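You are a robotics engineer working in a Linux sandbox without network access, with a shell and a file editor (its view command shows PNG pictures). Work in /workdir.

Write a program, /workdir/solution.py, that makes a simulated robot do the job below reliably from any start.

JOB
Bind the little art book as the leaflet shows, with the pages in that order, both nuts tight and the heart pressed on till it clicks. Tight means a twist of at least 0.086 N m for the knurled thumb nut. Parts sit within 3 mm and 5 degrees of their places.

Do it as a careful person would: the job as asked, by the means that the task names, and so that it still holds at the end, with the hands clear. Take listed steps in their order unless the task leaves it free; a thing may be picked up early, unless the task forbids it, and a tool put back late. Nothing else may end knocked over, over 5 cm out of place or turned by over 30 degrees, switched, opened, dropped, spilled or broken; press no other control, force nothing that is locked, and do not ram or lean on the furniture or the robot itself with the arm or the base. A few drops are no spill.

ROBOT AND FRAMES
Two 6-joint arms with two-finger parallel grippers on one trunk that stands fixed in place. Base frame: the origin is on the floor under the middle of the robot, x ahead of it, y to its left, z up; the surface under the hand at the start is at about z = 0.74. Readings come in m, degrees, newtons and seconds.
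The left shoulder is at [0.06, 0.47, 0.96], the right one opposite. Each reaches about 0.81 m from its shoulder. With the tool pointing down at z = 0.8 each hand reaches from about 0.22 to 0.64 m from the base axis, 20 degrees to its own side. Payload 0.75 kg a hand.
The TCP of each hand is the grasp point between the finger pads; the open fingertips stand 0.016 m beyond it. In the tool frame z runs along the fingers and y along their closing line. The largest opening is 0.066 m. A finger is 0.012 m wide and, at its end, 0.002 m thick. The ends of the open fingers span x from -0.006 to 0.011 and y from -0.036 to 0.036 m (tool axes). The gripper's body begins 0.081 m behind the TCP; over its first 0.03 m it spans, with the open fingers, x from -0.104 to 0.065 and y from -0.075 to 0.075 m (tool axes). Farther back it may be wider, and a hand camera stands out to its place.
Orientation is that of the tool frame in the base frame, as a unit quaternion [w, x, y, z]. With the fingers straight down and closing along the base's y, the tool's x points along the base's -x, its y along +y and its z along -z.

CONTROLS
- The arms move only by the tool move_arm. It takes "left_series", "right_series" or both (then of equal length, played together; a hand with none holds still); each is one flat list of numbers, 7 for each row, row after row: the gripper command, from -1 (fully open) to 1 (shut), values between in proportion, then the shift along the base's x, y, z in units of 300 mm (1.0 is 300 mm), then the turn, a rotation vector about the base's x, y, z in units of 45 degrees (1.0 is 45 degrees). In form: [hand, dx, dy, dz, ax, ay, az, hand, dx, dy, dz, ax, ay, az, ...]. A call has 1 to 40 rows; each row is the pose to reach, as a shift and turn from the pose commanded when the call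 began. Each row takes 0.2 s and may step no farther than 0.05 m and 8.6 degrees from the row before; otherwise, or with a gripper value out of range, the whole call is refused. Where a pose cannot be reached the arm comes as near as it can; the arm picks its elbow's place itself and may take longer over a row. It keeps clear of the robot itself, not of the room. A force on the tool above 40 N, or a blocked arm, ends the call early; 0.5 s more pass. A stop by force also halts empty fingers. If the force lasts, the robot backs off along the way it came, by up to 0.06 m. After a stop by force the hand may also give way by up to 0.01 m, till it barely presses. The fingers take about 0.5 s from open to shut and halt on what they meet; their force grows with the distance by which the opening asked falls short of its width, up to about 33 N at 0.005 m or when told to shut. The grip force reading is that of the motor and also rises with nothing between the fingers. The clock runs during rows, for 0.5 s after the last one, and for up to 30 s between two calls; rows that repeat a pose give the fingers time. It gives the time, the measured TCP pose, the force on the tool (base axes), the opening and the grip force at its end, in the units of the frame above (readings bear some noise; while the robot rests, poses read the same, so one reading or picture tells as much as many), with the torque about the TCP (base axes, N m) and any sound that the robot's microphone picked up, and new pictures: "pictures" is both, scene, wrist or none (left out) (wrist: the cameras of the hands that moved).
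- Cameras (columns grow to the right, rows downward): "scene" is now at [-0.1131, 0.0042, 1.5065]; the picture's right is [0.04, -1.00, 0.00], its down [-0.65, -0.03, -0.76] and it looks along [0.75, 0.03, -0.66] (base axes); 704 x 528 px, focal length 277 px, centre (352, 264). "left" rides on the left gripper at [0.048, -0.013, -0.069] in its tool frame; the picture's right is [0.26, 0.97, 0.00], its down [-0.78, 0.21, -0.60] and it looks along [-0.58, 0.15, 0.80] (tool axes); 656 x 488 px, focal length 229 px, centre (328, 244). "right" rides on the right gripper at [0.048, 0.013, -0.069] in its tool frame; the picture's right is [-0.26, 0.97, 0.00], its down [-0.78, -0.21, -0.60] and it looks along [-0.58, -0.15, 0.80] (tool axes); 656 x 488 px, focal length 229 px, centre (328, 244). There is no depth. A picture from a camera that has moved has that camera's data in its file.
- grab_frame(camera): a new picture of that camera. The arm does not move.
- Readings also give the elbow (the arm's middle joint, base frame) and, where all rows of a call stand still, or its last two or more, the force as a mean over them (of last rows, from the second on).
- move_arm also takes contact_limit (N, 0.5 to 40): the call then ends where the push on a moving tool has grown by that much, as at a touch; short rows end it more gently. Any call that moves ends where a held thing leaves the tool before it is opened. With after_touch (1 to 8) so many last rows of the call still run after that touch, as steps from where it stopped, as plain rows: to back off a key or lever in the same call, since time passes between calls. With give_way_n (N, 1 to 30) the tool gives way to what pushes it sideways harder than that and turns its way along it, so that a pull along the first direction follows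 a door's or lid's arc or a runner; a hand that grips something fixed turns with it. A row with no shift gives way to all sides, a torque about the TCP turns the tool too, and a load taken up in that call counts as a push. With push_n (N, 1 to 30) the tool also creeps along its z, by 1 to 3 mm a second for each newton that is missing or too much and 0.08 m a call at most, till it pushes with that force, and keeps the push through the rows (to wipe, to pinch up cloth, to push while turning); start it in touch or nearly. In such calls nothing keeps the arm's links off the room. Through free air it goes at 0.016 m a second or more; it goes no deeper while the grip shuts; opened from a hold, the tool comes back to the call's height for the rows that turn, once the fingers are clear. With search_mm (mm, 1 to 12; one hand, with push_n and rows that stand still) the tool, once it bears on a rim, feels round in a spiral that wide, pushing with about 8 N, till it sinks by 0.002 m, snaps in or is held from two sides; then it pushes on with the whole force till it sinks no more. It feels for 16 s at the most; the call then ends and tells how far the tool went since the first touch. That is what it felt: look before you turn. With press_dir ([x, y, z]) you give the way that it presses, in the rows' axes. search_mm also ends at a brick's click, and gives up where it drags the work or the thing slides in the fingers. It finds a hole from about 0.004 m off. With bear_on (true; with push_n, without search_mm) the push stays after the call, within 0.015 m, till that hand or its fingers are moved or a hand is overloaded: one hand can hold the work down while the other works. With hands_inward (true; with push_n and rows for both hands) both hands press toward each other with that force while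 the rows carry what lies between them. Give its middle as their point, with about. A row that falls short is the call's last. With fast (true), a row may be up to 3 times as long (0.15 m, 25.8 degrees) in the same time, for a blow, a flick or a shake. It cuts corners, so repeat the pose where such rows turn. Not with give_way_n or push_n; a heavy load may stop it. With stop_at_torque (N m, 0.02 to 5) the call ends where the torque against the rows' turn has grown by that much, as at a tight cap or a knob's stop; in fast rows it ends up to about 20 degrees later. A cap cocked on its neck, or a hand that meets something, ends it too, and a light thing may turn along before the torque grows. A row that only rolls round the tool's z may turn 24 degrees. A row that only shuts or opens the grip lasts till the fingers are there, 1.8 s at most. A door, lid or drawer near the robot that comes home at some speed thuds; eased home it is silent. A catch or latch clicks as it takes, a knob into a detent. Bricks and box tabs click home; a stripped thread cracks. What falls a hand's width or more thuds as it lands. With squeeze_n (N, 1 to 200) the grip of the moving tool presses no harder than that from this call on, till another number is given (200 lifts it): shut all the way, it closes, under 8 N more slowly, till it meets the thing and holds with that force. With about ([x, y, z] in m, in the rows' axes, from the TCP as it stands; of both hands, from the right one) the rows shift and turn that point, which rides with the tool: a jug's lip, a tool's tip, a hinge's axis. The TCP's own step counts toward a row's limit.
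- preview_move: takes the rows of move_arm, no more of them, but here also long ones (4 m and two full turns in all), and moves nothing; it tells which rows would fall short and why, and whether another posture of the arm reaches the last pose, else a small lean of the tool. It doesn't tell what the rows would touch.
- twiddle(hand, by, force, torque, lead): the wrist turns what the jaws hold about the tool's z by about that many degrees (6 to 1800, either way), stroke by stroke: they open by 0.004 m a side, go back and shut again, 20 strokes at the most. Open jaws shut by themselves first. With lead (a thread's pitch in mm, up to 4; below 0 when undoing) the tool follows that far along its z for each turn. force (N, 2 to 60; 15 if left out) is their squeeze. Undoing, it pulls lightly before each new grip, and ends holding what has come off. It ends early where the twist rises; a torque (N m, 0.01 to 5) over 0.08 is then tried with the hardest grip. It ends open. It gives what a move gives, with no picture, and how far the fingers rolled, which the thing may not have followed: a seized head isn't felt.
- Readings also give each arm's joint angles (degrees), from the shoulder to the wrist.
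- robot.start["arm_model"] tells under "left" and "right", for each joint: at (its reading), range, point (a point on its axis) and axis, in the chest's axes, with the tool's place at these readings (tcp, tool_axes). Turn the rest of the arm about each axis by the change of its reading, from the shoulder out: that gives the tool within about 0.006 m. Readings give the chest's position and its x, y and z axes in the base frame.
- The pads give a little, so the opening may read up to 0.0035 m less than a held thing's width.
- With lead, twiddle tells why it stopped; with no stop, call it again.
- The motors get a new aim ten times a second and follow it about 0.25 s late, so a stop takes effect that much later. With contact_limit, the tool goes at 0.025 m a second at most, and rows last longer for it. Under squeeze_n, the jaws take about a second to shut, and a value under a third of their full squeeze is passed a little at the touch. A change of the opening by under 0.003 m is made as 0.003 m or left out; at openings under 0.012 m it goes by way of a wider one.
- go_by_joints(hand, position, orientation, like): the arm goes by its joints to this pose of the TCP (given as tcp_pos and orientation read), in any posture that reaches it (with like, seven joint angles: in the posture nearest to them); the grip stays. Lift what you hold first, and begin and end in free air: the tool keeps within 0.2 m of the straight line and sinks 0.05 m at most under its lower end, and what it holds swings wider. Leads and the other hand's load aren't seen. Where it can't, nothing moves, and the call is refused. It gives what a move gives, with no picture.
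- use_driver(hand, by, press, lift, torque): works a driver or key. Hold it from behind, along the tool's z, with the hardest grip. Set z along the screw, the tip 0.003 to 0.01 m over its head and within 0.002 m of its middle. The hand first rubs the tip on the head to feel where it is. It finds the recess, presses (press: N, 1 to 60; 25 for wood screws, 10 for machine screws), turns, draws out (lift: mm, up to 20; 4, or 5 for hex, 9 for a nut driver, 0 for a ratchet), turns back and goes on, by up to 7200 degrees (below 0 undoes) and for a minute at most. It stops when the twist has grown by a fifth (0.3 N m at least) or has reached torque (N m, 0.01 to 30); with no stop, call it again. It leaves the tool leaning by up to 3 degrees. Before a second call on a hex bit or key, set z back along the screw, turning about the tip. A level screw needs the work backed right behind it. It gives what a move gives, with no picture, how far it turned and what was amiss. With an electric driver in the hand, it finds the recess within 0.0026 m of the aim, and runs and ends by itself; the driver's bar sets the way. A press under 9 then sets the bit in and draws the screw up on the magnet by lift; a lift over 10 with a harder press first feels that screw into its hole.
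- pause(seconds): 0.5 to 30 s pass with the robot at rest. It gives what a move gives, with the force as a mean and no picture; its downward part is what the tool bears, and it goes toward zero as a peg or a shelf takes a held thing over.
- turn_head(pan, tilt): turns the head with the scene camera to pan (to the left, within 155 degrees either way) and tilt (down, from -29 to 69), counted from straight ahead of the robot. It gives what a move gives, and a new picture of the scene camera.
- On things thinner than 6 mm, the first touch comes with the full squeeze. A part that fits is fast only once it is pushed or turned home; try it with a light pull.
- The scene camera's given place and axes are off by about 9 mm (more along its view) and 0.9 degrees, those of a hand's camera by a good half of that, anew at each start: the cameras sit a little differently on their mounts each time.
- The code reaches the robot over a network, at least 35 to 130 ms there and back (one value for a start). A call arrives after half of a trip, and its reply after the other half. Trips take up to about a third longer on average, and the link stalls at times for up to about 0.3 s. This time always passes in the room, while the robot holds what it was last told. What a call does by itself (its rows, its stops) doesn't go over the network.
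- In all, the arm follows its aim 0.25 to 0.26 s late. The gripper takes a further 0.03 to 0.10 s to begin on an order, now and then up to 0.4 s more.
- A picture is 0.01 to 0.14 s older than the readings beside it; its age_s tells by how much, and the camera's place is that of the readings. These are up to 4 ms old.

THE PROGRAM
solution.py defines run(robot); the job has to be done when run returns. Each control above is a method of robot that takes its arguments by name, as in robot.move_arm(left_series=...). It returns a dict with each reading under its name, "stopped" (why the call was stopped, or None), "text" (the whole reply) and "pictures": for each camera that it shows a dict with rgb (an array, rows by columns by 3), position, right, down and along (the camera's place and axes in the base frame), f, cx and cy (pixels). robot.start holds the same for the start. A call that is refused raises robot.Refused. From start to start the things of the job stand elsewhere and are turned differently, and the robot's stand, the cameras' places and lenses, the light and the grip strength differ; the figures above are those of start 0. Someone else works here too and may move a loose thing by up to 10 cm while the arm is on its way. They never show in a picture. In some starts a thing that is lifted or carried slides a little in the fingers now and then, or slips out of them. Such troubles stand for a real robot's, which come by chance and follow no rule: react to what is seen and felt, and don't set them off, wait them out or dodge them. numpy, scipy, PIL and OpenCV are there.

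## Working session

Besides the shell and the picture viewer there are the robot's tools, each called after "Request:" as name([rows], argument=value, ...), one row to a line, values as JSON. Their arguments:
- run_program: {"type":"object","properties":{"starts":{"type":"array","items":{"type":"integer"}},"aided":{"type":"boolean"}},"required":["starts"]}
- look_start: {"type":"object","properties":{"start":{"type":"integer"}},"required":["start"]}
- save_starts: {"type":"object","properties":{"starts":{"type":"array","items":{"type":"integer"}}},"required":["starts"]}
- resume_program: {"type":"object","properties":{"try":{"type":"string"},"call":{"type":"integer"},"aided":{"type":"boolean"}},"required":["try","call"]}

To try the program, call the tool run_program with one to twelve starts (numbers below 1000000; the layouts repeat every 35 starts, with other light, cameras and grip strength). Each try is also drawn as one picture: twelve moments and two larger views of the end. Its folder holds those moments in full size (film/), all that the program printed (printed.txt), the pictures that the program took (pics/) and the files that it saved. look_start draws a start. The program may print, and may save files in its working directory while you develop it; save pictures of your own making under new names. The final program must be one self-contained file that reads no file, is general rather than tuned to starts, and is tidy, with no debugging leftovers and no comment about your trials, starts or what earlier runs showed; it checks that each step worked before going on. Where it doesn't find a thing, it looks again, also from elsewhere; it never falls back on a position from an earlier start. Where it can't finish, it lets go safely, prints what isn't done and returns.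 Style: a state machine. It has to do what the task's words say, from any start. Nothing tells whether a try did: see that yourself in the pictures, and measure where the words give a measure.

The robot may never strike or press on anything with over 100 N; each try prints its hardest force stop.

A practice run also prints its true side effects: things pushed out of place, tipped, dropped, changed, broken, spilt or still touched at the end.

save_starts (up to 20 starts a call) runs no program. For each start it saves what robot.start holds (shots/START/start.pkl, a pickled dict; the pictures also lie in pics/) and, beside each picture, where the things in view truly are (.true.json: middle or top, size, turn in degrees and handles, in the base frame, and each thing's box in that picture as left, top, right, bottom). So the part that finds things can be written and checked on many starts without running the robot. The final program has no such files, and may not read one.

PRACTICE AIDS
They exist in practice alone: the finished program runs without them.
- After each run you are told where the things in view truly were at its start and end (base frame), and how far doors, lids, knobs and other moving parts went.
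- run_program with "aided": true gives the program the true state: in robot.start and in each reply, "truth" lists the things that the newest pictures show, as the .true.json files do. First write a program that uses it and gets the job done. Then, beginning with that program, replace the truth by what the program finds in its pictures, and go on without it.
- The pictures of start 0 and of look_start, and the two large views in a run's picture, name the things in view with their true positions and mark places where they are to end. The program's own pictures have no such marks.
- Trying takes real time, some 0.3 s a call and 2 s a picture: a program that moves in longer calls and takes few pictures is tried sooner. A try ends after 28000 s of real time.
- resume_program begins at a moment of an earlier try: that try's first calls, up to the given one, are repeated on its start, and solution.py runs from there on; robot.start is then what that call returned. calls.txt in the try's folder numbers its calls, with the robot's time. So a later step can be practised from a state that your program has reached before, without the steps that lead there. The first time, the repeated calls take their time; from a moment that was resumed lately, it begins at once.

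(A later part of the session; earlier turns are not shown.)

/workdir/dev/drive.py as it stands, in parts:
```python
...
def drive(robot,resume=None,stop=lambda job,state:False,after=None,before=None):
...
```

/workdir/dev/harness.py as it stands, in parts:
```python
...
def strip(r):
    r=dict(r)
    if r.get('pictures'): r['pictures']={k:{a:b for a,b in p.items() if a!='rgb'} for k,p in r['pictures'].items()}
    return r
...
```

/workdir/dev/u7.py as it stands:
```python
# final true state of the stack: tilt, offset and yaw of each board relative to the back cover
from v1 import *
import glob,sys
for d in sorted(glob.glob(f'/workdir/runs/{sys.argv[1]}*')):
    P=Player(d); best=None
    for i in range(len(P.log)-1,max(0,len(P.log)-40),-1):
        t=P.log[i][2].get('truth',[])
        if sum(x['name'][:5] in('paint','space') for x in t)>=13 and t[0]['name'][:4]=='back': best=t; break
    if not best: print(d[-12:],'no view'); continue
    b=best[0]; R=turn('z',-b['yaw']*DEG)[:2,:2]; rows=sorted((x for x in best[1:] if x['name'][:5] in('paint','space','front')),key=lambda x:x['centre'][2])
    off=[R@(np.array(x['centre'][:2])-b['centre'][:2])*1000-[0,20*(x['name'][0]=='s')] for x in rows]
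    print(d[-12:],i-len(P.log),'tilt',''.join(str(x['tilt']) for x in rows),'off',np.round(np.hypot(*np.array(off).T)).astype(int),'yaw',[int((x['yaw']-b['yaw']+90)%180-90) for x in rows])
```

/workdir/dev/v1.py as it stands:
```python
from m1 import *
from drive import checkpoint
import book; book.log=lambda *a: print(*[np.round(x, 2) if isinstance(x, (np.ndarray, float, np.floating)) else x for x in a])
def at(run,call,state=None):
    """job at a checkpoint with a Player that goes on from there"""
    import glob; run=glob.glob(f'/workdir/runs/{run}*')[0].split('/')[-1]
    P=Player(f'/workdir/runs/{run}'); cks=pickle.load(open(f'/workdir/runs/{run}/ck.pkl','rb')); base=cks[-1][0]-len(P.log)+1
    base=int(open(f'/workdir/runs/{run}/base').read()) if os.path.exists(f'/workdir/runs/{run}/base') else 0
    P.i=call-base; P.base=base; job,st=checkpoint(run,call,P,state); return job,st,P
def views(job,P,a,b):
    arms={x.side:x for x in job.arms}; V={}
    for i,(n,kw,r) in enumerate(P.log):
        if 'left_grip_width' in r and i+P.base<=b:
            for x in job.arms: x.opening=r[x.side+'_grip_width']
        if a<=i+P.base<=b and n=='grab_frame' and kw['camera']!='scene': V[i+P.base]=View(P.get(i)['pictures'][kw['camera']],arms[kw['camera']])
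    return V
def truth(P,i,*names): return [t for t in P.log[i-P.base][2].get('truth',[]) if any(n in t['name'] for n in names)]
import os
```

```bash
cd /workdir; grep "^@\|  nut " runs/040_start10/notes.txt | awk '/^@ (8|9|10)[0-9][0-9] /{print} /nut/{print}' | tr '\n' ' ' | cut -c1-2500
```

```text
@ 855 PLAN 910 @ 855 TIGHTEN 911   nut 32 0.5 [-35.98  -0.16  17.25] 316 @ 875 PLAN 965 @ 875 TIGHTEN 965   nut 40 0.62 [-37.1   -0.15  13.98] 631 @ 895 PLAN 1013 @ 895 TIGHTEN 1013   nut 29 0.45 [-36.35   0.09  15.38] 946 @ 915 PLAN 1061 @ 915 TIGHTEN 1061   nut 33 0.52 [-36.7    0.17  14.09] 1262 @ 934 PLAN 1106 @ 934 TIGHTEN 1106   nut 37 0.58 [-36.42  -0.37  13.21] 1578 @ 956 PLAN 1163 @ 956 TIGHTEN 1163   nut 36 0.56 [-36.38  -0.36  12.77] 1894 @ 977 PLAN 1210 @ 977 TIGHTEN 1210   nut 32 0.5 [-35.62   0.07  11.16] 2209 @ 1025 PLAN 1338 @ 1025 TIGHTEN 1338   nut 33 0.52 [-35.9    0.13  10.72] 2524 @ 1055 PLAN 1391 @ 1055 TIGHTEN 1391   nut 38 0.59 [-35.97   0.13  10.66] 2584 @ 1085 PLAN 1439 @ 1085 TIGHTEN 1439   nut 31 0.48 [-36.3    0.25   9.92] 2644   nut 34 0.53 [36.98  0.36 17.2 ] 313   nut 30 0.47 [35.95  0.25 14.81] 628   nut 29 0.45 [35.94  0.28 13.38] 943   nut 26 0.41 [36.08  0.29 12.72] 1258   nut 37 0.58 [36.12  0.38 12.87] 1573   nut 27 0.42 [35.99  0.19 11.75] 1889   nut 32 0.5 [36.13 -0.06 12.2 ] 2066   nut 33 0.52 [36.58  0.6  13.65] 2291   nut 29 0.45 [35.8   0.41 10.95] 2381   nut 34 0.53 [36.72  0.25 12.55] 2456   nut 31 0.48 [36.18  0.17 11.29] 2516 
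```

```bash
cd /workdir; cat > solution.py <<'EOF'
import sys; sys.path.insert(0,'/workdir/dev')
from drive import *
def fix(job,state):
    job.slack=[job.slack]
def run(robot): drive(robot,resume=('040_start10',977,'TIGHTEN'),before=fix)
EOF
```

```text
(no output)
```

Request:
resume_program(try="040_start10", call=977, aided=true)

```text
start 10: the program ran to its end; ended at 2118 s after 486 calls; force stops 0; side effects: none; picture: runs/045_start10/film.png
truly, at the start (base frame, m): back cover middle [0.574, 0.01, 0.777], turned -129.0 degrees; painted page middle [0.43, 0.207, 0.756], turned -89.0 degrees; spacer strip middle [0.281, -0.285, 0.755], turned -91.0 degrees; painted page middle [0.333, 0.354, 0.756], turned -93.0 degrees; spacer strip middle [0.327, -0.286, 0.755], turned -91.0 degrees; painted page middle [0.422, -0.143, 0.756], turned -89.0 degrees; spacer strip middle [0.373, -0.287, 0.755], turned -91.0 degrees; painted page middle [0.533, 0.35, 0.756], turned -93.0 degrees; spacer strip middle [0.419, -0.288, 0.755], turned -91.0 degrees; painted page middle [0.322, -0.141, 0.756], turned -89.0 degrees; spacer strip middle [0.465, -0.289, 0.755], turned -91.0 degrees; painted page middle [0.33, 0.209, 0.756], turned -93.0 degrees; spacer strip middle [0.511, -0.29, 0.755], turned -91.0 degrees; painted page middle [0.433, 0.352, 0.756], turned -89.0 degrees; spacer strip middle [0.557, -0.291, 0.755], turned -91.0 degrees; front cover middle [0.522, -0.145, 0.757], turned -91.0 degrees
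truly, at the end (base frame, m): front cover middle [0.305, 0.065, 0.801], turned -101.0 degrees; knurled thumb nut middle [0.317, 0.026, 0.806], turned -176.0 degrees; knurled thumb nut middle [0.33, 0.096, 0.806], turned 89.0 degrees; resin heart middle [0.297, 0.066, 0.806], turned -100.0 degrees
The book is bound.
```

```bash
cd /workdir; grep -v "home\|examine" runs/045_start10/notes.txt | sed -e 's/\[ */[/g' -e 's/  */ /g' | cut -c1-150 | grep -v "^@.*PLAN" | head -150
```

```text
 book 1 103 0.86 [-0.74 0.02 -1.69] [-1.25 0.51 -0.1 ]
 nut 33 0.52 [-35.43 0.04 11.25] 2209
 gripped [('t', 259)] ['b-87.0']
 twist 2224 0.15 [-0.1 -0.6 16.7] 19.9 [328.82 88.49 816.65] [('t', 272)] ['b-87.0']
 twist 2239 0.07 [1.2 -2. 16.7] 19.9 [328.55 88.69 816.16] [('t', 286)] ['b-87.0']
 twist 2254 0.13 [0.4 -1.3 18.7] 19.9 [328.73 88.71 816.06] [('t', 300)] ['b-87.0']
 twist 2269 0.1 [-0.2 -0.4 19.1] 19.9 [328.84 88.8 815.96] [('t', 315)] ['b-87.0']
 twist 2284 0.15 [-0.4 0.7 19.5] 19.9 [328.83 88.81 815.96] [('t', 329)] ['b-87.0']
 twist 2299 0.17 [0.1 -0.6 17.6] 19.9 [328.64 89. 815.87] [('t', 343)] ['b-87.0']
 twist 2314 0.13 [0.4 -0.8 19.3] 19.9 [328.64 88.99 815.86] [('t', 357)] ['b-87.0']
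 twist 2329 0.14 [0.7 -1.3 19. ] 19.9 [328.55 89.08 815.77] [('t', 11)] ['b-87.0']
 twist 2344 0.16 [0.7 -0.4 18.1] 19.9 [328.47 89.08 815.78] [('t', 25)] ['b-87.0']
 twist 2359 0.13 [1.1 0.6 20.2] 19.9 [328.58 89.18 815.69] [('t', 40)] ['b-87.0']
 twist 2374 0.16 [1.1 0.6 18.5] 19.9 [328.47 89.37 815.59] [('t', 54)] ['b-87.0']
 twist 2389 0.15 [0.7 -0.8 19.7] 19.9 [328.48 89.56 815.58] [('t', 68)] ['b-87.0']
 twist 2404 0.13 [1. -1.6 18.3] 19.9 [328.47 89.65 815.49] [('t', 82)] ['b-87.0']
 twist 2419 0.14 [0.1 -1.5 17.9] 19.9 [328.49 89.76 815.4 ] [('t', 96)] ['b-88.0']
 twist 2434 0.14 [0. -0.3 18.6] 19.9 [328.48 89.86 815.39] [('t', 110)] ['b-88.0']
 twist 2449 0.13 [0.7 -1.5 19.4] 19.9 [328.7 89.86 815.3 ] [('t', 124)] ['b-88.0']
 twist 2464 0.13 [0.6 -0.4 20.5] 19.9 [328.79 89.88 815.18] [('t', 139)] ['b-88.0']
 twist 2479 0.12 [-0.1 0.1 16.6] 19.9 [328.69 90.06 815.18] [('t', 153)] ['b-88.0']
 twist 2494 0.21 [0.5 -0.8 18.6] 19.9 [328.68 90.07 815.17] [('t', 167)] ['b-88.0']
 twist 2509 0.25 [2.3 -1.3 16.5] 19.7 [330.11 90.38 815.08] [('t', 171)] ['b-88.0']
 twist 2524 0.3 [1. -2. 16.7] 19.3 [331.85 89.89 815.09] [('t', 170)] ['b-89.0']
 released [('t', 170)] ['b-89.0']
@ 1043 TIGHTEN 161
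 book 1 105 0.84 [-3.32 1.41 -1.83] [-1.52 0.47 -1.86]
 nut 33 0.52 [-35.49 0.02 11.59] 2524
 gripped [('t', 170)] ['b-89.0']
 twist 2527 0.36 [1.2 -0.9 22.8] 19.9 [330.26 91.11 815.42] [('t', 171)] ['b-89.0']
 twist 2530 0.41 [1.3 -2.3 23.7] 19.9 [330.49 91.12 814.94] [('t', 171)] ['b-89.0']
 twist 2533 0.37 [1. -1.7 19.7] 19.9 [330.7 91.22 815.04] [('t', 171)] ['b-89.0']
 twist 2536 0.43 [1.7 -2.2 19.9] 19.9 [331. 91.31 815.03] [('t', 170)] ['b-90.0']
 released [('t', 169)] ['b-90.0']
@ 1077 LOCATE 207
 located [-0.23 -1.49 -2.23] [-1.33 1.51 -1.65]
PLAN nut right SET_DOWN [255.31 -44.97 755.19] [345.96 -43.22 759.37] 0.36
@ 1082 LOOK 225
 seen [-1.08 -0.5 -0.22] [0.53 0.59 -0.2 ]
@ 1088 PICK 232
 sunk -0.06 [1.09 1.51 0.06]
 gripped 21.6 33.1
 lifted 21.6
@ 1099 SET_DOWN 238
 in hand 3 0.14 [-3.6 -0.26 1.22 -0. -0. 0. ]
 set down 1.58 -4.41
PLAN nut right BIND [345.96 -43.22 757.2 ] [327.11 17.07 813. ] 0.59
@ 1112 LOOK 248
 seen [4.36 -1.46 -0.8 ] [1.24 -1.59 0. ]
@ 1117 PICK 250
 sunk -1.55 [0.36 0.55 1.55]
 gripped 19.9 32.9
 lifted 19.9
@ 1130 SCREW 255
 in hand 15 0.83 [-0.64 -0.13 -1.84 0. 0. 0. ]
 beside 24.08 [-12. -6. 20.] 0.0
 in hand 14 0.78 [0.11 0.07 -2.94 -0. -0. -0. ]
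 book 1 49 0.88 [-2.62 5.61 -2.2 ] [-1.34 1.66 -1.25]
 posts [0.65] [0.19 -0.04 0.09] 0.14
 probe 0 5 [0.35 4.67 -1.25] 4.17 [0. 1. 10.6]
 probe 0 0 [0.27 0.81 2.02] 4.29 [-2.2 -1.9 8.4]
 started [1.48 0.16 -1.22]
@ 1170 TIGHTEN 311
 book 1 111 0.81 [0.67 -0.06 -1.54] [-0.97 0.43 0.04]
 nut 31 0.48 [35.46 -0.37 15.09] 314
 gripped [('t', 312)] ['b-91.0']
 released [('t', 270)] ['b-91.0']
@ 1190 TIGHTEN 345
 book 1 107 0.78 [-0.49 -0.85 -2.19] [-0.73 0.53 -0.71]
 nut 30 0.47 [35.92 0.12 14.86] 629
 gripped [('t', 269)] ['b-91.0']
 released [('t', 225)] ['b-92.0']
@ 1210 TIGHTEN 386
 book 1 111 0.8 [0.02 -0.93 -2.54] [-0.53 0.6 -0.62]
 nut 33 0.52 [36.04 -0.13 14.28] 945
 gripped [('t', 225)] ['b-92.0']
 released [('t', 182)] ['b-92.0']
@ 1230 TIGHTEN 425
 book 1 107 0.78 [0.84 -1.33 -2.18] [-0.7 0.62 -0.5 ]
 nut 27 0.42 [35.53 -0.51 12.97] 1261
 gripped [('t', 182)] ['b-92.0']
 released [('t', 137)] ['b-93.0']
@ 1250 TIGHTEN 463
 book 1 107 0.79 [0.14 -0.91 -2.37] [-0.56 0.46 -0.58]
 nut 34 0.53 [35.82 -0.31 12.32] 1577
 gripped [('t', 137)] ['b-93.0']
 released [('t', 93)] ['b-94.0']
@ 1275 TIGHTEN 505
 book 1 113 0.83 [0.45 -1.64 -2.28] [-0.56 0.67 -0.77]
 nut 35 0.55 [36.6 -0.15 14.04] 1892
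 gripped [('t', 93)] ['b-94.0']
 STOPPED stopped in row 14 (left hand): the torque grew by the amount asked; the commanded pose is now the measured one []
 released [('t', 237)] ['b-97.0']
@ 1295 TIGHTEN 532
 book 1 112 0.83 [2.87 -1.96 -2.71] [-0.15 1.17 -3.63]
 nut 32 0.5 [35.64 -0.07 11.32] 2040
 gripped [('t', 237), ('t', 168)] ['b-97.0']
 twist 2055 0.09 [1.8 -2.7 16.9] 19.5 [324.41 17.35 816.34] [('t', 248), ('t', 168)] ['b-97.0']
 twist 2070 0.11 [0.5 0.1 18.1] 19.5 [324.83 17.35 816.28] [('t', 262), ('t', 168)] ['b-97.0']
 twist 2085 0.15 [1.2 0. 18. ] 19.5 [325.07 17.15 816.31] [('t', 276), ('t', 167)] ['b-98.0']
 twist 2100 0.14 [0.3 -2.1 18.4] 19.3 [325.3 17.04 816.23] [('t', 290), ('t', 168)] ['b-98.0']
 twist 2115 0.12 [1.5 -2.4 17.5] 19.3 [325.41 16.86 816.15] [('t', 304), ('t', 168)] ['b-98.0']
 twist 2130 0.14 [1.8 -3.3 16.8] 19.3 [325.43 16.65 816.08] [('t', 318), ('t', 168)] ['b-98.0']
 twist 2145 0.12 [-0.2 -2. 17.3] 19.5 [325.25 16.55 816.01] [('t', 333), ('t', 168)] ['b-98.0']
 twist 2160 0.09 [0.5 -1.9 18.1] 19.5 [324.97 16.36 815.94] [('t', 347), ('t', 168)] ['b-98.0']
 twist 2175 0.13 [1. -1. 18.2] 19.3 [324.58 16.16 815.95] [('t', 1), ('t', 168)] ['b-98.0']
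 twist 2190 0.11 [0.8 -2. 16.5] 19.3 [324.08 15.84 815.87] [('t', 15), ('t', 168)] ['b-98.0']
 twist 2205 0.15 [1.5 -2.6 18.8] 19.3 [323.59 15.73 815.7 ] [('t', 29), ('t', 168)] ['b-98.0']
 twist 2220 0.14 [-0.4 0.1 18.6] 19.5 [323.3 15.72 815.91] [('t', 43), ('t', 168)] ['b-98.0']
 twist 2235 0.15 [0.5 -2. 19.6] 19.5 [322.52 15.78 815.93] [('t', 57), ('t', 168)] ['b-98.0']
 twist 2250 0.17 [0.2 -2.2 20. ] 19.5 [321.92 15.89 815.77] [('t', 70), ('t', 167)] ['b-99.0']
 twist 2265 0.3 [0.6 -3. 20.5] 19.5 [320.53 15.18 815.7 ] [('t', 76), ('t', 168)] ['b-99.0']
 released [('t', 77), ('t', 167)] ['b-99.0']
@ 1352 TIGHTEN 659
 book 1 108 0.82 [-2.65 4.02 -2.56] [0.07 1.33 -1.47]
 nut 38 0.59 [35.99 -0.2 11.59] 2265
 gripped [('t', 76), ('t', 167)] ['b-99.0']
 twist 2268 0.33 [-0.9 -1. 22.6] 19.9 [323.06 21.03 815.78] [('t', 77), ('t', 167)] ['b-99.0']
 twist 2271 0.27 [-0.9 -1.5 23.5] 19.9 [322.67 21.02 815.61] [('t', 77), ('t', 167)] ['b-99.0']
 twist 2274 0.25 [-0.4 -3.6 23.4] 19.9 [322.18 20.9 815.52] [('t', 76), ('t', 167)] ['b-100.0']
 twist 2277 0.27 [-0.4 -1.1 22.1] 19.9 [321.56 20.92 815.71] [('t', 76), ('t', 167)] ['b-100.0']
 twist 2280 0.26 [-0.3 0. 22.6] 19.9 [321.06 20.91 815.71] [('t', 77), ('t', 167)] ['b-100.0']
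 released [('t', 76), ('t', 167)] ['b-100.0']
@ 1386 TIGHTEN 708
 book 1 115 0.82 [-0.1 2.08 -2.45] [-0.38 1.86 -0.72]
 nut 42 0.66 [-35.45 -1.22 11.46] 2536
 gripped [('t', 76), ('t', 166)] ['b-100.0']
 twist 2539 0.13 [1.3 -1.5 23.1] 19.9 [334.83 93.65 815.36] [('t', 76), ('t', 169)] ['b-100.0']
 twist 2542 0.21 [1. -1.5 21.3] 19.9 [334.74 93.64 815.28] [('t', 76), ('t', 171)] ['b-100.0']
 twist 2545 0.36 [0.2 -3.1 20.2] 19.9 [334.72 93.65 815.26] [('t', 76), ('t', 171)] ['b-100.0']
 twist 2548 0.31 [1.7 -1.3 20.4] 19.9 [334.82 93.74 815.15] [('t', 76), ('t', 171)] ['b-101.0']
 twist 2551 0.29 [1.5 -2.8 19.9] 19.9 [335.03 93.73 815.15] [('t', 76), ('t', 171)] ['b-101.0']
 released [('t', 76), ('t', 171)] ['b-101.0']
@ 1418 LOCATE 756
 located [-2.22 1.11 -2.39] [-0.03 1.95 -1.28]
PLAN heart left BIND [382.2 70.71 757.03] [299.59 63.47 812. ] 0.48
@ 1423 LOOK 759
 seen [-0.73 0.33 0.65] [-5.77 -3.97 -1.62]
@ 1428 PICK 762
 sunk 0.45 [0.55 0.01 -0.45]
 gripped 28.6 33.1
 lifted 28.3
@ 1439 PRESS 768
 in hand 17 0.77 [0.54 0.14 2.47 -0.12 0.55 -3.39]
 book 1 37 0.82 [-0.41 -0.41 -2.11] [1.19 1.75 -0.18]
 heart [0.53 0.38 0.18] [0.2 -0.2 0.21]
 push 12 [0.6 -1.3 8.6] [298.46 63.11 822.21]
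 push 18 [2.1 -1.1 14.3] [298.68 63.31 821.72]
 SOUND ['heard: snap'] ['stopped', 'text', 't', 'chest position', 'chest axes', 'head pan, tilt', 'heard', 'truth', 'pictures']
 push 24 [0.2 0.5 19.6] [298.4 63.32 820.94]
```

```bash
cd /workdir; grep "^on\|^back\|^firm\|^opened\|^unl\|^risen" runs/044_start9/notes.txt | sed -e 's/\[ */[/g' -e 's/  */ /g' | awk '{print $1,$3,$7,$9,$NF}' | tr '\n' ';' | cut -c1-6000
```

```text
firm 0.12 [331] [-94.0, 127.94;firm 0.12 [302] [-94.0, 98.73;firm 0.09 [273] [-94.0, 69.54;firm 0.13 [244] [-94.0, 40.11;firm 0.15 [216] [-95.0, 10.68;firm 0.2 [186] [-95.0, -18.88;firm 0.15 [157] [-95.0, -48.3;firm 0.18 [127] [-95.0, -77.45;firm 0.21 [99] [-96.0, -106.56;opened 0.06 [100] [-96.0, -106.86;unloaded 0.02 [100] [-96.0, -106.9;risen -0.03 [101] [-96.0, -106.64;firm 0.05 [77] [-95.0, 102.82;on0 0.09 [76] [-95.0, 102.24;on0 0.14 [76] [-95.0, 101.51;on0 0.12 [75] [-96.0, 100.15;on0 0.14 [74] [-96.0, 99.35;on0 0.14 [73] [-96.0, 98.12;on0 0.18 [73] [-96.0, 97.63;on0 0.1 [72] [-96.0, 96.41;on0 0.08 [71] [-96.0, 95.32;on0 0.15 [69] [-96.0, 94.08;on0 0.14 [69] [-96.0, 93.51;on0 0.13 [67] [-96.0, 92.23;on0 0.14 [66] [-96.0, 91.1;on0 0.17 [66] [-96.0, 90.63;on0 0.11 [65] [-96.0, 89.28;on0 0.1 [65] [-97.0, 88.13;on0 0.16 [64] [-97.0, 87.66;on0 0.13 [63] [-97.0, 86.1;on0 0.16 [62] [-97.0, 85.61;on0 0.29 [62] [-97.0, 84.34;on0 0.32 [61] [-97.0, 83.73;on0 0.36 [62] [-98.0, 82.92;on0 0.43 [61] [-98.0, 81.78;back0 0.07 [62] [-99.0, 81.57;back0 -0.05 [62] [-99.0, 81.54;back0 -0.21 [62] [-98.0, 82.54;back0 -0.31 [62] [-98.0, 83.04;back0 -0.24 [63] [-98.0, 83.53;back0 -0.31 [63] [-98.0, 84.07;back0 -0.27 [63] [-97.0, 85.12;back0 -0.24 [64] [-97.0, 85.72;back0 -0.25 [64] [-97.0, 86.14;back0 -0.29 [64] [-96.0, 87.14;back0 -0.29 [65] [-96.0, 87.63;back0 -0.31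 [66] [-96.0, 88.44;on1 0.11 [65] [-96.0, 88.13;on1 0.22 [64] [-96.0, 87.15;on1 0.2 [64] [-97.0, 85.84;on1 0.19 [63] [-97.0, 84.82;on1 0.21 [63] [-97.0, 84.34;on1 0.17 [62] [-97.0, 83.43;on1 0.31 [61] [-97.0, 82.23;on1 0.44 [62] [-98.0, 81.64;on1 0.44 [61] [-98.0, 80.61;on1 0.41 [62] [-99.0, 79.62;on1 0.4 [62] [-100.0, 78.75;on1 0.43 [61] [-100.0, 77.66;on1 0.4 [61] [-101.0, 76.65;on1 0.44 [61] [-102.0, 75.67;back1 0.15 [61] [-102.0, 75.46;back1 -0.06 [61] [-102.0, 75.56;back1 -0.15 [61] [-102.0, 75.67;back1 -0.25 [61] [-102.0, 75.94;back1 -0.18 [62] [-102.0, 77.4;back1 -0.28 [62] [-101.0, 77.72;back1 -0.31 [63] [-101.0, 78.57;back1 -0.28 [63] [-101.0, 78.91;back1 -0.3 [64] [-101.0, 79.72;back1 -0.3 [64] [-100.0, 80.46;back1 -0.3 [64] [-100.0, 81.22;back1 -0.33 [65] [-100.0, 81.71;on2 0.18 [65] [-100.0, 81.45;on2 0.2 [64] [-100.0, 80.44;on2 0.2 [63] [-101.0, 79.13;on2 0.24 [63] [-101.0, 78.29;on2 0.3 [62] [-101.0, 77.55;on2 0.26 [61] [-101.0, 76.75;on2 0.45 [61] [-102.0, 76.16;on2 0.43 [61] [-103.0, 75.12;on2 0.44 [62] [-104.0, 74.14;on2 0.46 [62] [-105.0, 73.13;on2 0.42 [62] [-106.0, 72.17;on2 0.43 [61] [-106.0, 71.13;on2 0.51 [61] [-107.0, 70.34;on2 0.44 [61] [-108.0, 69.15;back2 0.17 [61] [-108.0, 68.84;back2 -0.06 [61] [-108.0, 68.94;back2 -0.14 [61] [-108.0, 69.04;back2 -0.22 [61] [-108.0, 69.35;back2 -0.3 [61] [-107.0, 70.23;back2 -0.27 [61] [-107.0, 70.64;back2 -0.3 [62] [-107.0, 71.45;back2 -0.31 [63] [-107.0, 72.26;back2 -0.31 [63] [-106.0, 73.16;back2 -0.31 [63] [-106.0, 73.86;back2 -0.29 [64] [-106.0, 74.14;back2 -0.32 [65] [-106.0, 75.12;on3 0.19 [64] [-106.0, 74.81;on3 0.19 [64] [-107.0, 73.64;on3 0.22 [64] [-107.0, 72.73;on3 0.27 [63] [-107.0, 72.07;on3 0.18 [61] [-107.0, 70.65;on3 0.29 [61] [-107.0, 69.92;on3 0.49 [61] [-108.0, 69.34;on3 0.37 [61] [-109.0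, 68.25;on3 0.45 [61] [-110.0, 67.45;on3 0.4 [61] [-111.0, 66.34;on3 0.3 [62] [-112.0, 64.81;on3 0.42 [61] [-112.0, 64.32;on3 0.39 [61] [-113.0, 63.26;on3 0.49 [61] [-114.0, 62.46;back3 0.17 [61] [-114.0, 62.21;back3 0.03 [61] [-114.0, 62.23;back3 -0.17 [61] [-114.0, 62.7;back3 -0.14 [61] [-114.0, 62.83;back3 -0.22 [61] [-113.0, 63.14;back3 -0.25 [62] [-113.0, 64.09;back3 -0.3 [62] [-113.0, 64.89;back3 -0.28 [62] [-112.0, 65.17;back3 -0.28 [63] [-112.0, 66.03;back3 -0.29 [63] [-112.0, 66.77;back3 -0.29 [64] [-112.0, 67.54;back3 -0.26 [65] [-112.0, 68.34;opened -0.06 [65] [-112.0, 68.55;unloaded 0.06 [66] [-112.0, 68.61;risen -0.03 [66] [-112.0, 68.54;
```

```bash
cd /workdir; cat > solution.py <<'EOF'
import sys; sys.path.insert(0,'/workdir/dev')
from drive import *
def run(robot): drive(robot)
EOF
mkdir -p old/src_046; cp src/*.py old/src_046/; df -h /workdir | tail -1; du -sh runs; free -m | head -2
```

```text
/dev/vda        252G  6.0G   76G   8% /
4.2G	runs
               total        used        free      shared  buff/cache   available
Mem:            3984         353        3653          13         204        3631
```

Request:
run_program(starts=[1,2,4,5,6,8,13,18,0,3,15,12], aided=true)

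```text
start 1: the program ran to its end; ended at 2116 s after 1521 calls; force stops 0; side effects: none; picture: runs/046_start1/film.png
truly, at the start (base frame, m): back cover middle [0.516, 0.11, 0.777], turned -170.0 degrees; painted page middle [0.404, 0.288, 0.756], turned -87.0 degrees; spacer strip middle [0.278, -0.21, 0.755], turned -89.0 degrees; painted page middle [0.3, 0.431, 0.756], turned -91.0 degrees; spacer strip middle [0.324, -0.209, 0.755], turned -89.0 degrees; painted page middle [0.412, -0.062, 0.756], turned -87.0 degrees; spacer strip middle [0.37, -0.208, 0.755], turned -89.0 degrees; painted page middle [0.5, 0.436, 0.756], turned -91.0 degrees; spacer strip middle [0.416, -0.207, 0.755], turned -89.0 degrees; painted page middle [0.312, -0.064, 0.756], turned -87.0 degrees; spacer strip middle [0.462, -0.206, 0.755], turned -89.0 degrees; painted page middle [0.304, 0.286, 0.756], turned -91.0 degrees; spacer strip middle [0.508, -0.204, 0.755], turned -89.0 degrees; painted page middle [0.4, 0.433, 0.756], turned -87.0 degrees; spacer strip middle [0.554, -0.203, 0.755], turned -89.0 degrees; front cover middle [0.512, -0.059, 0.757], turned -89.0 degrees
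truly, at the end (base frame, m): front cover middle [0.282, 0.071, 0.801], turned -104.0 degrees; knurled thumb nut middle [0.292, 0.031, 0.806], turned 146.0 degrees; knurled thumb nut middle [0.31, 0.101, 0.806], turned -51.0 degrees; resin heart middle [0.274, 0.073, 0.806], turned -104.0 degrees
The book is bound.

start 2: the program ran to its end; ended at 2245 s after 1526 calls; force stops 0; side effects: none; picture: runs/046_start2/film.png
truly, at the start (base frame, m): back cover middle [0.571, 0.17, 0.777], turned 24.0 degrees; painted page middle [0.446, 0.307, 0.756], turned -92.0 degrees; spacer strip middle [0.275, -0.177, 0.755], turned -94.0 degrees; painted page middle [0.357, 0.459, 0.756], turned -96.0 degrees; spacer strip middle [0.321, -0.181, 0.755], turned -94.0 degrees; painted page middle [0.422, -0.042, 0.756], turned -92.0 degrees; spacer strip middle [0.367, -0.184, 0.755], turned -94.0 degrees; painted page middle [0.556, 0.445, 0.756], turned -96.0 degrees; spacer strip middle [0.412, -0.187, 0.755], turned -94.0 degrees; painted page middle [0.323, -0.035, 0.756], turned -92.0 degrees; spacer strip middle [0.458, -0.19, 0.755], turned -94.0 degrees; painted page middle [0.347, 0.314, 0.756], turned -96.0 degrees; spacer strip middle [0.504, -0.193, 0.755], turned -94.0 degrees; painted page middle [0.456, 0.452, 0.756], turned -92.0 degrees; spacer strip middle [0.55, -0.196, 0.755], turned -94.0 degrees; front cover middle [0.522, -0.049, 0.757], turned -94.0 degrees
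truly, at the end (base frame, m): front cover middle [0.325, 0.08, 0.801], turned -119.0 degrees; knurled thumb nut middle [0.325, 0.039, 0.807], turned -128.0 degrees; knurled thumb nut middle [0.359, 0.102, 0.806], turned 20.0 degrees; resin heart middle [0.318, 0.084, 0.806], turned -119.0 degrees
The book is bound.

start 4: the program ran to its end; ended at 2201 s after 1513 calls; force stops 0; side effects: none; picture: runs/046_start4/film.png
truly, at the start (base frame, m): back cover middle [0.339, 0.349, 0.777], turned -169.0 degrees; painted page middle [0.426, 0.465, 0.756], turned -88.0 degrees; spacer strip middle [0.291, -0.031, 0.755], turned -90.0 degrees; painted page middle [0.325, 0.61, 0.756], turned -92.0 degrees; spacer strip middle [0.337, -0.03, 0.755], turned -90.0 degrees; painted page middle [0.428, 0.115, 0.756], turned -88.0 degrees; spacer strip middle [0.383, -0.03, 0.755], turned -90.0 degrees; painted page middle [0.525, 0.611, 0.756], turned -92.0 degrees; spacer strip middle [0.429, -0.03, 0.755], turned -90.0 degrees; painted page middle [0.328, 0.115, 0.756], turned -88.0 degrees; spacer strip middle [0.475, -0.029, 0.755], turned -90.0 degrees; painted page middle [0.326, 0.465, 0.756], turned -92.0 degrees; spacer strip middle [0.521, -0.029, 0.755], turned -90.0 degrees; painted page middle [0.425, 0.61, 0.756], turned -88.0 degrees; spacer strip middle [0.567, -0.029, 0.755], turned -90.0 degrees; front cover middle [0.528, 0.116, 0.757], turned -90.0 degrees
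truly, at the end (base frame, m): front cover middle [0.306, 0.333, 0.801], turned -95.0 degrees; knurled thumb nut middle [0.322, 0.295, 0.806], turned -143.0 degrees; knurled thumb nut middle [0.328, 0.367, 0.806], turned -153.0 degrees; resin heart middle [0.298, 0.334, 0.806], turned -95.0 degrees; binding board middle [0.427, 0.29, 0.746], turned -90.0 degrees
The book is bound.

start 5: the program ran to its end; ended at 2406 s after 1751 calls; force stops 0; side effects: none; picture: runs/046_start5/film.png
truly, at the start (base frame, m): back cover middle [0.539, 0.111, 0.777], turned 144.0 degrees; painted page middle [0.43, 0.296, 0.756], turned -90.0 degrees; spacer strip middle [0.276, -0.195, 0.755], turned -92.0 degrees; painted page middle [0.335, 0.444, 0.756], turned -94.0 degrees; spacer strip middle [0.322, -0.196, 0.755], turned -92.0 degrees; painted page middle [0.419, -0.054, 0.756], turned -90.0 degrees; spacer strip middle [0.368, -0.198, 0.755], turned -92.0 degrees; painted page middle [0.535, 0.437, 0.756], turned -94.0 degrees; spacer strip middle [0.414, -0.199, 0.755], turned -92.0 degrees; painted page middle [0.319, -0.051, 0.756], turned -90.0 degrees; spacer strip middle [0.46, -0.201, 0.755], turned -92.0 degrees; painted page middle [0.33, 0.299, 0.756], turned -94.0 degrees; spacer strip middle [0.506, -0.202, 0.755], turned -92.0 degrees; painted page middle [0.435, 0.441, 0.756], turned -90.0 degrees; spacer strip middle [0.552, -0.204, 0.755], turned -92.0 degrees; front cover middle [0.519, -0.057, 0.757], turned -92.0 degrees
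truly, at the end (base frame, m): front cover middle [0.276, 0.095, 0.801], turned -123.0 degrees; knurled thumb nut middle [0.312, 0.115, 0.806], turned -22.0 degrees; knurled thumb nut middle [0.274, 0.054, 0.807], turned 162.0 degrees; resin heart middle [0.27, 0.1, 0.806], turned -122.0 degrees
The book is bound.

start 6: the program ran to its end; ended at 2361 s after 1605 calls; force stops 0; side effects: none; picture: runs/046_start6/film.png
truly, at the start (base frame, m): back cover middle [0.457, 0.141, 0.777], turned -101.0 degrees; painted page middle [0.464, 0.282, 0.756], turned -86.0 degrees; spacer strip middle [0.342, -0.217, 0.755], turned -88.0 degrees; painted page middle [0.36, 0.424, 0.756], turned -90.0 degrees; spacer strip middle [0.388, -0.216, 0.755], turned -88.0 degrees; painted page middle [0.475, -0.068, 0.756], turned -86.0 degrees; spacer strip middle [0.434, -0.214, 0.755], turned -88.0 degrees; painted page middle [0.56, 0.43, 0.756], turned -90.0 degrees; spacer strip middle [0.48, -0.213, 0.755], turned -88.0 degrees; painted page middle [0.375, -0.071, 0.756], turned -86.0 degrees; spacer strip middle [0.526, -0.212, 0.755], turned -88.0 degrees; painted page middle [0.364, 0.279, 0.756], turned -90.0 degrees; spacer strip middle [0.572, -0.21, 0.755], turned -88.0 degrees; painted page middle [0.46, 0.427, 0.756], turned -86.0 degrees; spacer strip middle [0.618, -0.209, 0.755], turned -88.0 degrees; front cover middle [0.575, -0.065, 0.757], turned -88.0 degrees
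truly, at the end (base frame, m): front cover middle [0.353, 0.038, 0.801], turned -118.0 degrees; knurled thumb nut middle [0.354, -0.003, 0.806], turned -9.0 degrees; knurled thumb nut middle [0.387, 0.061, 0.805], turned -134.0 degrees; resin heart middle [0.346, 0.042, 0.806], turned -118.0 degrees
The book is bound.

start 8: the program ran to its end; ended at 2436 s after 1655 calls; force stops 0; side effects: none; picture: runs/046_start8/film.png
truly, at the start (base frame, m): back cover middle [0.555, 0.109, 0.777], turned 158.0 degrees; painted page middle [0.466, 0.333, 0.756], turned -88.0 degrees; spacer strip middle [0.325, -0.161, 0.755], turned -90.0 degrees; painted page middle [0.367, 0.479, 0.756], turned -92.0 degrees; spacer strip middle [0.371, -0.161, 0.755], turned -90.0 degrees; painted page middle [0.464, -0.017, 0.756], turned -88.0 degrees; spacer strip middle [0.417, -0.162, 0.755], turned -90.0 degrees; painted page middle [0.567, 0.477, 0.756], turned -92.0 degrees; spacer strip middle [0.463, -0.162, 0.755], turned -90.0 degrees; painted page middle [0.364, -0.016, 0.756], turned -88.0 degrees; spacer strip middle [0.509, -0.162, 0.755], turned -90.0 degrees; painted page middle [0.366, 0.334, 0.756], turned -92.0 degrees; spacer strip middle [0.555, -0.163, 0.755], turned -90.0 degrees; painted page middle [0.467, 0.478, 0.756], turned -88.0 degrees; spacer strip middle [0.601, -0.163, 0.755], turned -90.0 degrees; front cover middle [0.564, -0.018, 0.757], turned -90.0 degrees
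truly, at the end (base frame, m): front cover middle [0.329, 0.087, 0.801], turned -122.0 degrees; knurled thumb nut middle [0.364, 0.107, 0.806], turned -73.0 degrees; knurled thumb nut middle [0.327, 0.045, 0.807], turned 100.0 degrees; resin heart middle [0.323, 0.091, 0.806], turned -120.0 degrees
The book is bound.

start 13: the program ran to its end; ended at 2346 s after 1553 calls; force stops 0; side effects: none; picture: runs/046_start13/film.png
truly, at the start (base frame, m): back cover middle [0.581, 0.149, 0.777], turned 28.0 degrees; painted page middle [0.428, 0.202, 0.756], turned -84.0 degrees; spacer strip middle [0.321, -0.301, 0.755], turned -86.0 degrees; painted page middle [0.319, 0.34, 0.756], turned -88.0 degrees; spacer strip middle [0.367, -0.298, 0.755], turned -86.0 degrees; painted page middle [0.45, -0.147, 0.756], turned -84.0 degrees; spacer strip middle [0.413, -0.295, 0.755], turned -86.0 degrees; painted page middle [0.518, 0.353, 0.756], turned -88.0 degrees; spacer strip middle [0.459, -0.292, 0.755], turned -86.0 degrees; painted page middle [0.35, -0.154, 0.756], turned -84.0 degrees; spacer strip middle [0.505, -0.289, 0.755], turned -86.0 degrees; painted page middle [0.328, 0.196, 0.756], turned -88.0 degrees; spacer strip middle [0.551, -0.286, 0.755], turned -86.0 degrees; painted page middle [0.418, 0.347, 0.756], turned -84.0 degrees; spacer strip middle [0.596, -0.283, 0.755], turned -86.0 degrees; front cover middle [0.549, -0.141, 0.757], turned -86.0 degrees
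truly, at the end (base frame, m): front cover middle [0.319, 0.049, 0.801], turned -100.0 degrees; knurled thumb nut middle [0.332, 0.01, 0.806], turned -62.0 degrees; knurled thumb nut middle [0.345, 0.081, 0.806], turned -41.0 degrees; resin heart middle [0.312, 0.051, 0.806], turned -100.0 degrees
The book is bound.

start 18: the program ran to its end; ended at 2139 s after 1537 calls; force stops 0; side effects: none; picture: runs/046_start18/film.png
truly, at the start (base frame, m): back cover middle [0.484, 0.208, 0.777], turned -150.0 degrees; painted page middle [0.422, 0.396, 0.756], turned -86.0 degrees; spacer strip middle [0.304, -0.105, 0.755], turned -88.0 degrees; painted page middle [0.316, 0.536, 0.756], turned -90.0 degrees; spacer strip middle [0.35, -0.103, 0.755], turned -88.0 degrees; painted page middle [0.436, 0.046, 0.756], turned -86.0 degrees; spacer strip middle [0.396, -0.101, 0.755], turned -88.0 degrees; painted page middle [0.516, 0.545, 0.756], turned -90.0 degrees; spacer strip middle [0.442, -0.099, 0.755], turned -88.0 degrees; painted page middle [0.336, 0.042, 0.756], turned -86.0 degrees; spacer strip middle [0.488, -0.097, 0.755], turned -88.0 degrees; painted page middle [0.322, 0.392, 0.756], turned -90.0 degrees; spacer strip middle [0.534, -0.095, 0.755], turned -88.0 degrees; painted page middle [0.416, 0.541, 0.756], turned -86.0 degrees; spacer strip middle [0.58, -0.093, 0.755], turned -88.0 degrees; front cover middle [0.536, 0.05, 0.757], turned -88.0 degrees
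truly, at the end (base frame, m): front cover middle [0.353, 0.272, 0.801], turned -104.0 degrees; knurled thumb nut middle [0.364, 0.232, 0.806], turned -3.0 degrees; knurled thumb nut middle [0.38, 0.302, 0.806], turned -62.0 degrees; resin heart middle [0.345, 0.274, 0.806], turned -103.0 degrees; binding board middle [0.429, 0.221, 0.746], turned -88.0 degrees
The book is bound.

start 0: the program ran to its end; ended at 1539 s after 1124 calls; force stops 0; side effects: none; picture: runs/046_start0/film.png
truly, at the start (base frame, m): back cover middle [0.631, 0.186, 0.777], turned -95.0 degrees; painted page middle [0.528, 0.272, 0.756], turned -87.0 degrees; spacer strip middle [0.401, -0.226, 0.755], turned -89.0 degrees; painted page middle [0.424, 0.415, 0.756], turned -91.0 degrees; spacer strip middle [0.447, -0.225, 0.755], turned -89.0 degrees; painted page middle [0.536, -0.078, 0.756], turned -87.0 degrees; spacer strip middle [0.493, -0.224, 0.755], turned -89.0 degrees; painted page middle [0.624, 0.42, 0.756], turned -91.0 degrees; spacer strip middle [0.539, -0.223, 0.755], turned -89.0 degrees; painted page middle [0.436, -0.08, 0.756], turned -87.0 degrees; spacer strip middle [0.585, -0.221, 0.755], turned -89.0 degrees; painted page middle [0.428, 0.27, 0.756], turned -91.0 degrees; spacer strip middle [0.631, -0.22, 0.755], turned -89.0 degrees; painted page middle [0.524, 0.417, 0.756], turned -87.0 degrees; spacer strip middle [0.677, -0.219, 0.755], turned -89.0 degrees; front cover middle [0.636, -0.075, 0.757], turned -89.0 degrees
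truly, at the end (base frame, m): back cover middle [0.455, 0.142, 0.777], turned -86.0 degrees; painted page middle [0.454, 0.142, 0.755], turned -86.0 degrees; painted page middle [0.454, 0.142, 0.762], turned -86.0 degrees; spacer strip middle [0.475, 0.143, 0.775], turned 94.0 degrees; painted page middle [0.455, 0.142, 0.768], turned -86.0 degrees; spacer strip middle [0.475, 0.143, 0.769], turned 94.0 degrees; painted page middle [0.455, 0.142, 0.774], turned -86.0 degrees; painted page middle [0.454, 0.142, 0.781], turned -86.0 degrees; painted page middle [0.455, 0.142, 0.787], turned -86.0 degrees; spacer strip middle [0.475, 0.144, 0.788], turned -86.0 degrees; painted page middle [0.454, 0.142, 0.794], turned -86.0 degrees; spacer strip middle [0.475, 0.144, 0.795], turned -87.0 degrees; front cover middle [0.636, -0.075, 0.757], turned -89.0 degrees; knurled thumb nut middle [0.572, 0.186, 0.752], turned 122.0 degrees; knurled thumb nut middle [0.532, 0.171, 0.752], turned 138.0 degrees; resin heart middle [0.534, 0.124, 0.751], turned -98.0 degrees
No hand can take the front cover where it lies. Not done: front cover, nut, nut, heart.

start 3: the program ran to its end; ended at 2111 s after 1472 calls; force stops 0; side effects: none; picture: runs/046_start3/film.png
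truly, at the start (base frame, m): back cover middle [0.418, 0.041, 0.777], turned -106.0 degrees; painted page middle [0.434, 0.214, 0.756], turned -87.0 degrees; spacer strip middle [0.304, -0.283, 0.755], turned -89.0 degrees; painted page middle [0.331, 0.357, 0.756], turned -91.0 degrees; spacer strip middle [0.35, -0.283, 0.755], turned -89.0 degrees; painted page middle [0.44, -0.136, 0.756], turned -87.0 degrees; spacer strip middle [0.396, -0.282, 0.755], turned -89.0 degrees; painted page middle [0.531, 0.361, 0.756], turned -91.0 degrees; spacer strip middle [0.442, -0.281, 0.755], turned -89.0 degrees; painted page middle [0.34, -0.138, 0.756], turned -87.0 degrees; spacer strip middle [0.488, -0.28, 0.755], turned -89.0 degrees; painted page middle [0.334, 0.212, 0.756], turned -91.0 degrees; spacer strip middle [0.534, -0.279, 0.755], turned -89.0 degrees; painted page middle [0.431, 0.359, 0.756], turned -87.0 degrees; spacer strip middle [0.58, -0.279, 0.755], turned -89.0 degrees; front cover middle [0.54, -0.134, 0.757], turned -89.0 degrees
truly, at the end (base frame, m): front cover middle [0.317, 0.043, 0.801], turned -115.0 degrees; knurled thumb nut middle [0.349, 0.067, 0.806], turned 70.0 degrees; knurled thumb nut middle [0.319, 0.002, 0.807], turned -72.0 degrees; resin heart middle [0.31, 0.047, 0.806], turned -115.0 degrees
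The book is bound.

start 15: the program ran to its end; ended at 2354 s after 1567 calls; force stops 0; side effects: none; picture: runs/046_start15/film.png
truly, at the start (base frame, m): back cover middle [0.522, 0.206, 0.777], turned 175.0 degrees; painted page middle [0.395, 0.326, 0.756], turned -91.0 degrees; spacer strip middle [0.232, -0.161, 0.755], turned -93.0 degrees; painted page middle [0.302, 0.476, 0.756], turned -95.0 degrees; spacer strip middle [0.277, -0.163, 0.755], turned -93.0 degrees; painted page middle [0.377, -0.023, 0.756], turned -91.0 degrees; spacer strip middle [0.323, -0.166, 0.755], turned -93.0 degrees; painted page middle [0.502, 0.466, 0.756], turned -95.0 degrees; spacer strip middle [0.369, -0.168, 0.755], turned -93.0 degrees; painted page middle [0.277, -0.018, 0.756], turned -91.0 degrees; spacer strip middle [0.415, -0.171, 0.755], turned -93.0 degrees; painted page middle [0.295, 0.331, 0.756], turned -95.0 degrees; spacer strip middle [0.461, -0.173, 0.755], turned -93.0 degrees; painted page middle [0.402, 0.471, 0.756], turned -91.0 degrees; spacer strip middle [0.507, -0.175, 0.755], turned -93.0 degrees; front cover middle [0.477, -0.028, 0.757], turned -93.0 degrees
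truly, at the end (base frame, m): front cover middle [0.271, 0.085, 0.801], turned -110.0 degrees; knurled thumb nut middle [0.276, 0.044, 0.807], turned -131.0 degrees; knurled thumb nut middle [0.301, 0.111, 0.805], turned -83.0 degrees; resin heart middle [0.263, 0.088, 0.806], turned -110.0 degrees
The book is bound.

start 12: the program ran to its end; ended at 2535 s after 1581 calls; force stops 0; side effects: none; picture: runs/046_start12/film.png
truly, at the start (base frame, m): back cover middle [0.517, 0.032, 0.777], turned 78.0 degrees; painted page middle [0.42, 0.164, 0.756], turned -86.0 degrees; spacer strip middle [0.298, -0.335, 0.755], turned -88.0 degrees; painted page middle [0.316, 0.305, 0.756], turned -90.0 degrees; spacer strip middle [0.344, -0.334, 0.755], turned -88.0 degrees; painted page middle [0.431, -0.186, 0.756], turned -86.0 degrees; spacer strip middle [0.39, -0.333, 0.755], turned -88.0 degrees; painted page middle [0.516, 0.312, 0.756], turned -90.0 degrees; spacer strip middle [0.436, -0.331, 0.755], turned -88.0 degrees; painted page middle [0.331, -0.189, 0.756], turned -86.0 degrees; spacer strip middle [0.482, -0.33, 0.755], turned -88.0 degrees; painted page middle [0.32, 0.161, 0.756], turned -90.0 degrees; spacer strip middle [0.528, -0.328, 0.755], turned -88.0 degrees; painted page middle [0.416, 0.309, 0.756], turned -86.0 degrees; spacer strip middle [0.574, -0.327, 0.755], turned -88.0 degrees; front cover middle [0.531, -0.183, 0.757], turned -88.0 degrees
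truly, at the end (base frame, m): back cover middle [0.288, -0.099, 0.777], turned -113.0 degrees; painted page middle [0.288, -0.099, 0.755], turned -113.0 degrees; painted page middle [0.288, -0.099, 0.762], turned -112.0 degrees; painted page middle [0.288, -0.099, 0.768], turned -113.0 degrees; spacer strip middle [0.307, -0.107, 0.769], turned -112.0 degrees; spacer strip middle [0.307, -0.106, 0.756], turned -112.0 degrees; spacer strip middle [0.307, -0.107, 0.763], turned -112.0 degrees
The book is bound.
```

```bash
cd /workdir; cat > dev/s1.py <<'EOF'
import sys,glob,re
for d in sorted(glob.glob(f'/workdir/runs/{sys.argv[1]}_start*'),key=lambda d:int(d.split('start')[1])):
    L=open(d+'/notes.txt').read().split('\n')
    sb=[re.sub(r"Setback\(|'|\)",'',l[8:90]).strip() for l in L if l.startswith('SETBACK')]
    pr=[];n=0
    for l in L:
        if l.startswith('  probe'): n+=1
        if l.startswith('  started') or l.startswith('SETBACK SCREW'): pr.append(n); n=0
    print(d.split('/')[-1],'plans',sum(l.startswith('PLAN') for l in L),'search',sum(l.startswith('@') and 'SEARCH' in l for l in L),'caught',sum(l.startswith('  caught') for l in L),'probes',pr,'tighten',sum(l.startswith('@') and 'TIGHTEN' in l for l in L),'snd',[re.findall(r'heard: ([^\']*)',l)[0] for l in L if 'SOUND' in l], sb)
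EOF
python3 dev/s1.py 046; cd dev; python3 u7.py 046
```

```text
046_start0 plans 27 search 0 caught 5 probes [] tighten 0 snd [] []
046_start1 plans 23 search 0 caught 10 probes [5, 2] tighten 19 snd ['snap'] []
046_start2 plans 21 search 1 caught 9 probes [3, 2] tighten 19 snd ['snap'] ['PICK the fingers have not closed on the nut']
046_start3 plans 22 search 1 caught 8 probes [3, 0, 2] tighten 17 snd ['snap'] ['SCREW a move was cut short: stopped in row 13 (left hand: the held thing']
046_start4 plans 23 search 0 caught 6 probes [2, 2] tighten 18 snd ['snap'] []
046_start5 plans 38 search 0 caught 5 probes [2, 2] tighten 24 snd ['snap'] []
046_start6 plans 20 search 0 caught 15 probes [2, 3] tighten 18 snd ['snap'] []
046_start8 plans 22 search 6 caught 14 probes [3, 3] tighten 17 snd ['snap'] ['TIGHTEN a move was cut short: out of reach', 'TIGHTEN a move was cut short: out of reach', 'PICK the fingers do not get round the nut', 'TIGHTEN a move was cut short: out of reach', 'TIGHTEN a move was cut short: out of reach', 'TIGHTEN a move was cut short: out of reach']
046_start12 plans 20 search 0 caught 5 probes [2, 2] tighten 23 snd ['snap'] []
046_start13 plans 22 search 0 caught 5 probes [3, 3] tighten 17 snd ['snap'] []
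046_start15 plans 24 search 2 caught 9 probes [2, 2] tighten 20 snd ['snap'] ['PICK there is no room for the hand', 'TIGHTEN a move was cut short: out of reach']
046_start18 plans 22 search 0 caught 8 probes [2, 2] tighten 17 snd ['snap'] []
s/046_start0 -1 tilt 000000000000000 off [  1   1 283   1   0   0   0   0   0   1   1   0   1   1   1] yaw [0, 0, -3, 0, 0, 0, 0, 0, 0, 0, 0, 0, 0, 0, -1]
s/046_start1 no view
/046_start12 -24 tilt 000001112122323 off [1 1 0 1 0 1 0 1 1 0 1 1 1 1 1] yaw [0, 0, 0, 0, 0, 0, 0, 0, 0, 0, 0, 0, 0, -1, 0]
/046_start13 -24 tilt 000000111122223 off [1 0 0 1 1 0 1 0 0 0 1 0 1 0 1] yaw [0, 0, 0, 1, 0, 0, 1, 1, 0, 1, 0, 0, 0, 0, 0]
/046_start15 -27 tilt 000000112122323 off [0 1 0 0 1 0 1 0 1 0 0 1 0 0 1] yaw [0, 0, 1, 1, 1, 1, 1, 1, 0, 1, 1, 0, 0, 1, 0]
/046_start18 no view
s/046_start2 -23 tilt 000000111112222 off [0 1 1 1 1 1 1 1 1 1 1 1 1 1 1] yaw [0, 0, 0, 0, 0, 0, 0, 0, 0, 0, 0, 0, 0, 0, -1]
s/046_start3 -28 tilt 000000111122222 off [1 1 0 1 1 1 0 0 1 1 1 1 1 1 1] yaw [1, 1, 1, 0, 0, 0, 1, 1, 1, 1, 0, 0, 0, 0, 0]
s/046_start4 no view
s/046_start5 -23 tilt 000000111122222 off [1 1 0 0 1 1 1 1 1 1 0 1 0 1 0] yaw [0, 0, 0, 0, 0, -1, 0, 0, -1, -1, 0, -1, -1, 0, -1]
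s/046_start6 no view
s/046_start8 -37 tilt 000000111112222 off [0 0 0 1 0 0 1 0 0 0 0 0 1 1 1] yaw [0, 0, 1, 1, 0, 0, 0, 0, 0, 0, 0, 0, 0, 0, 0]
```

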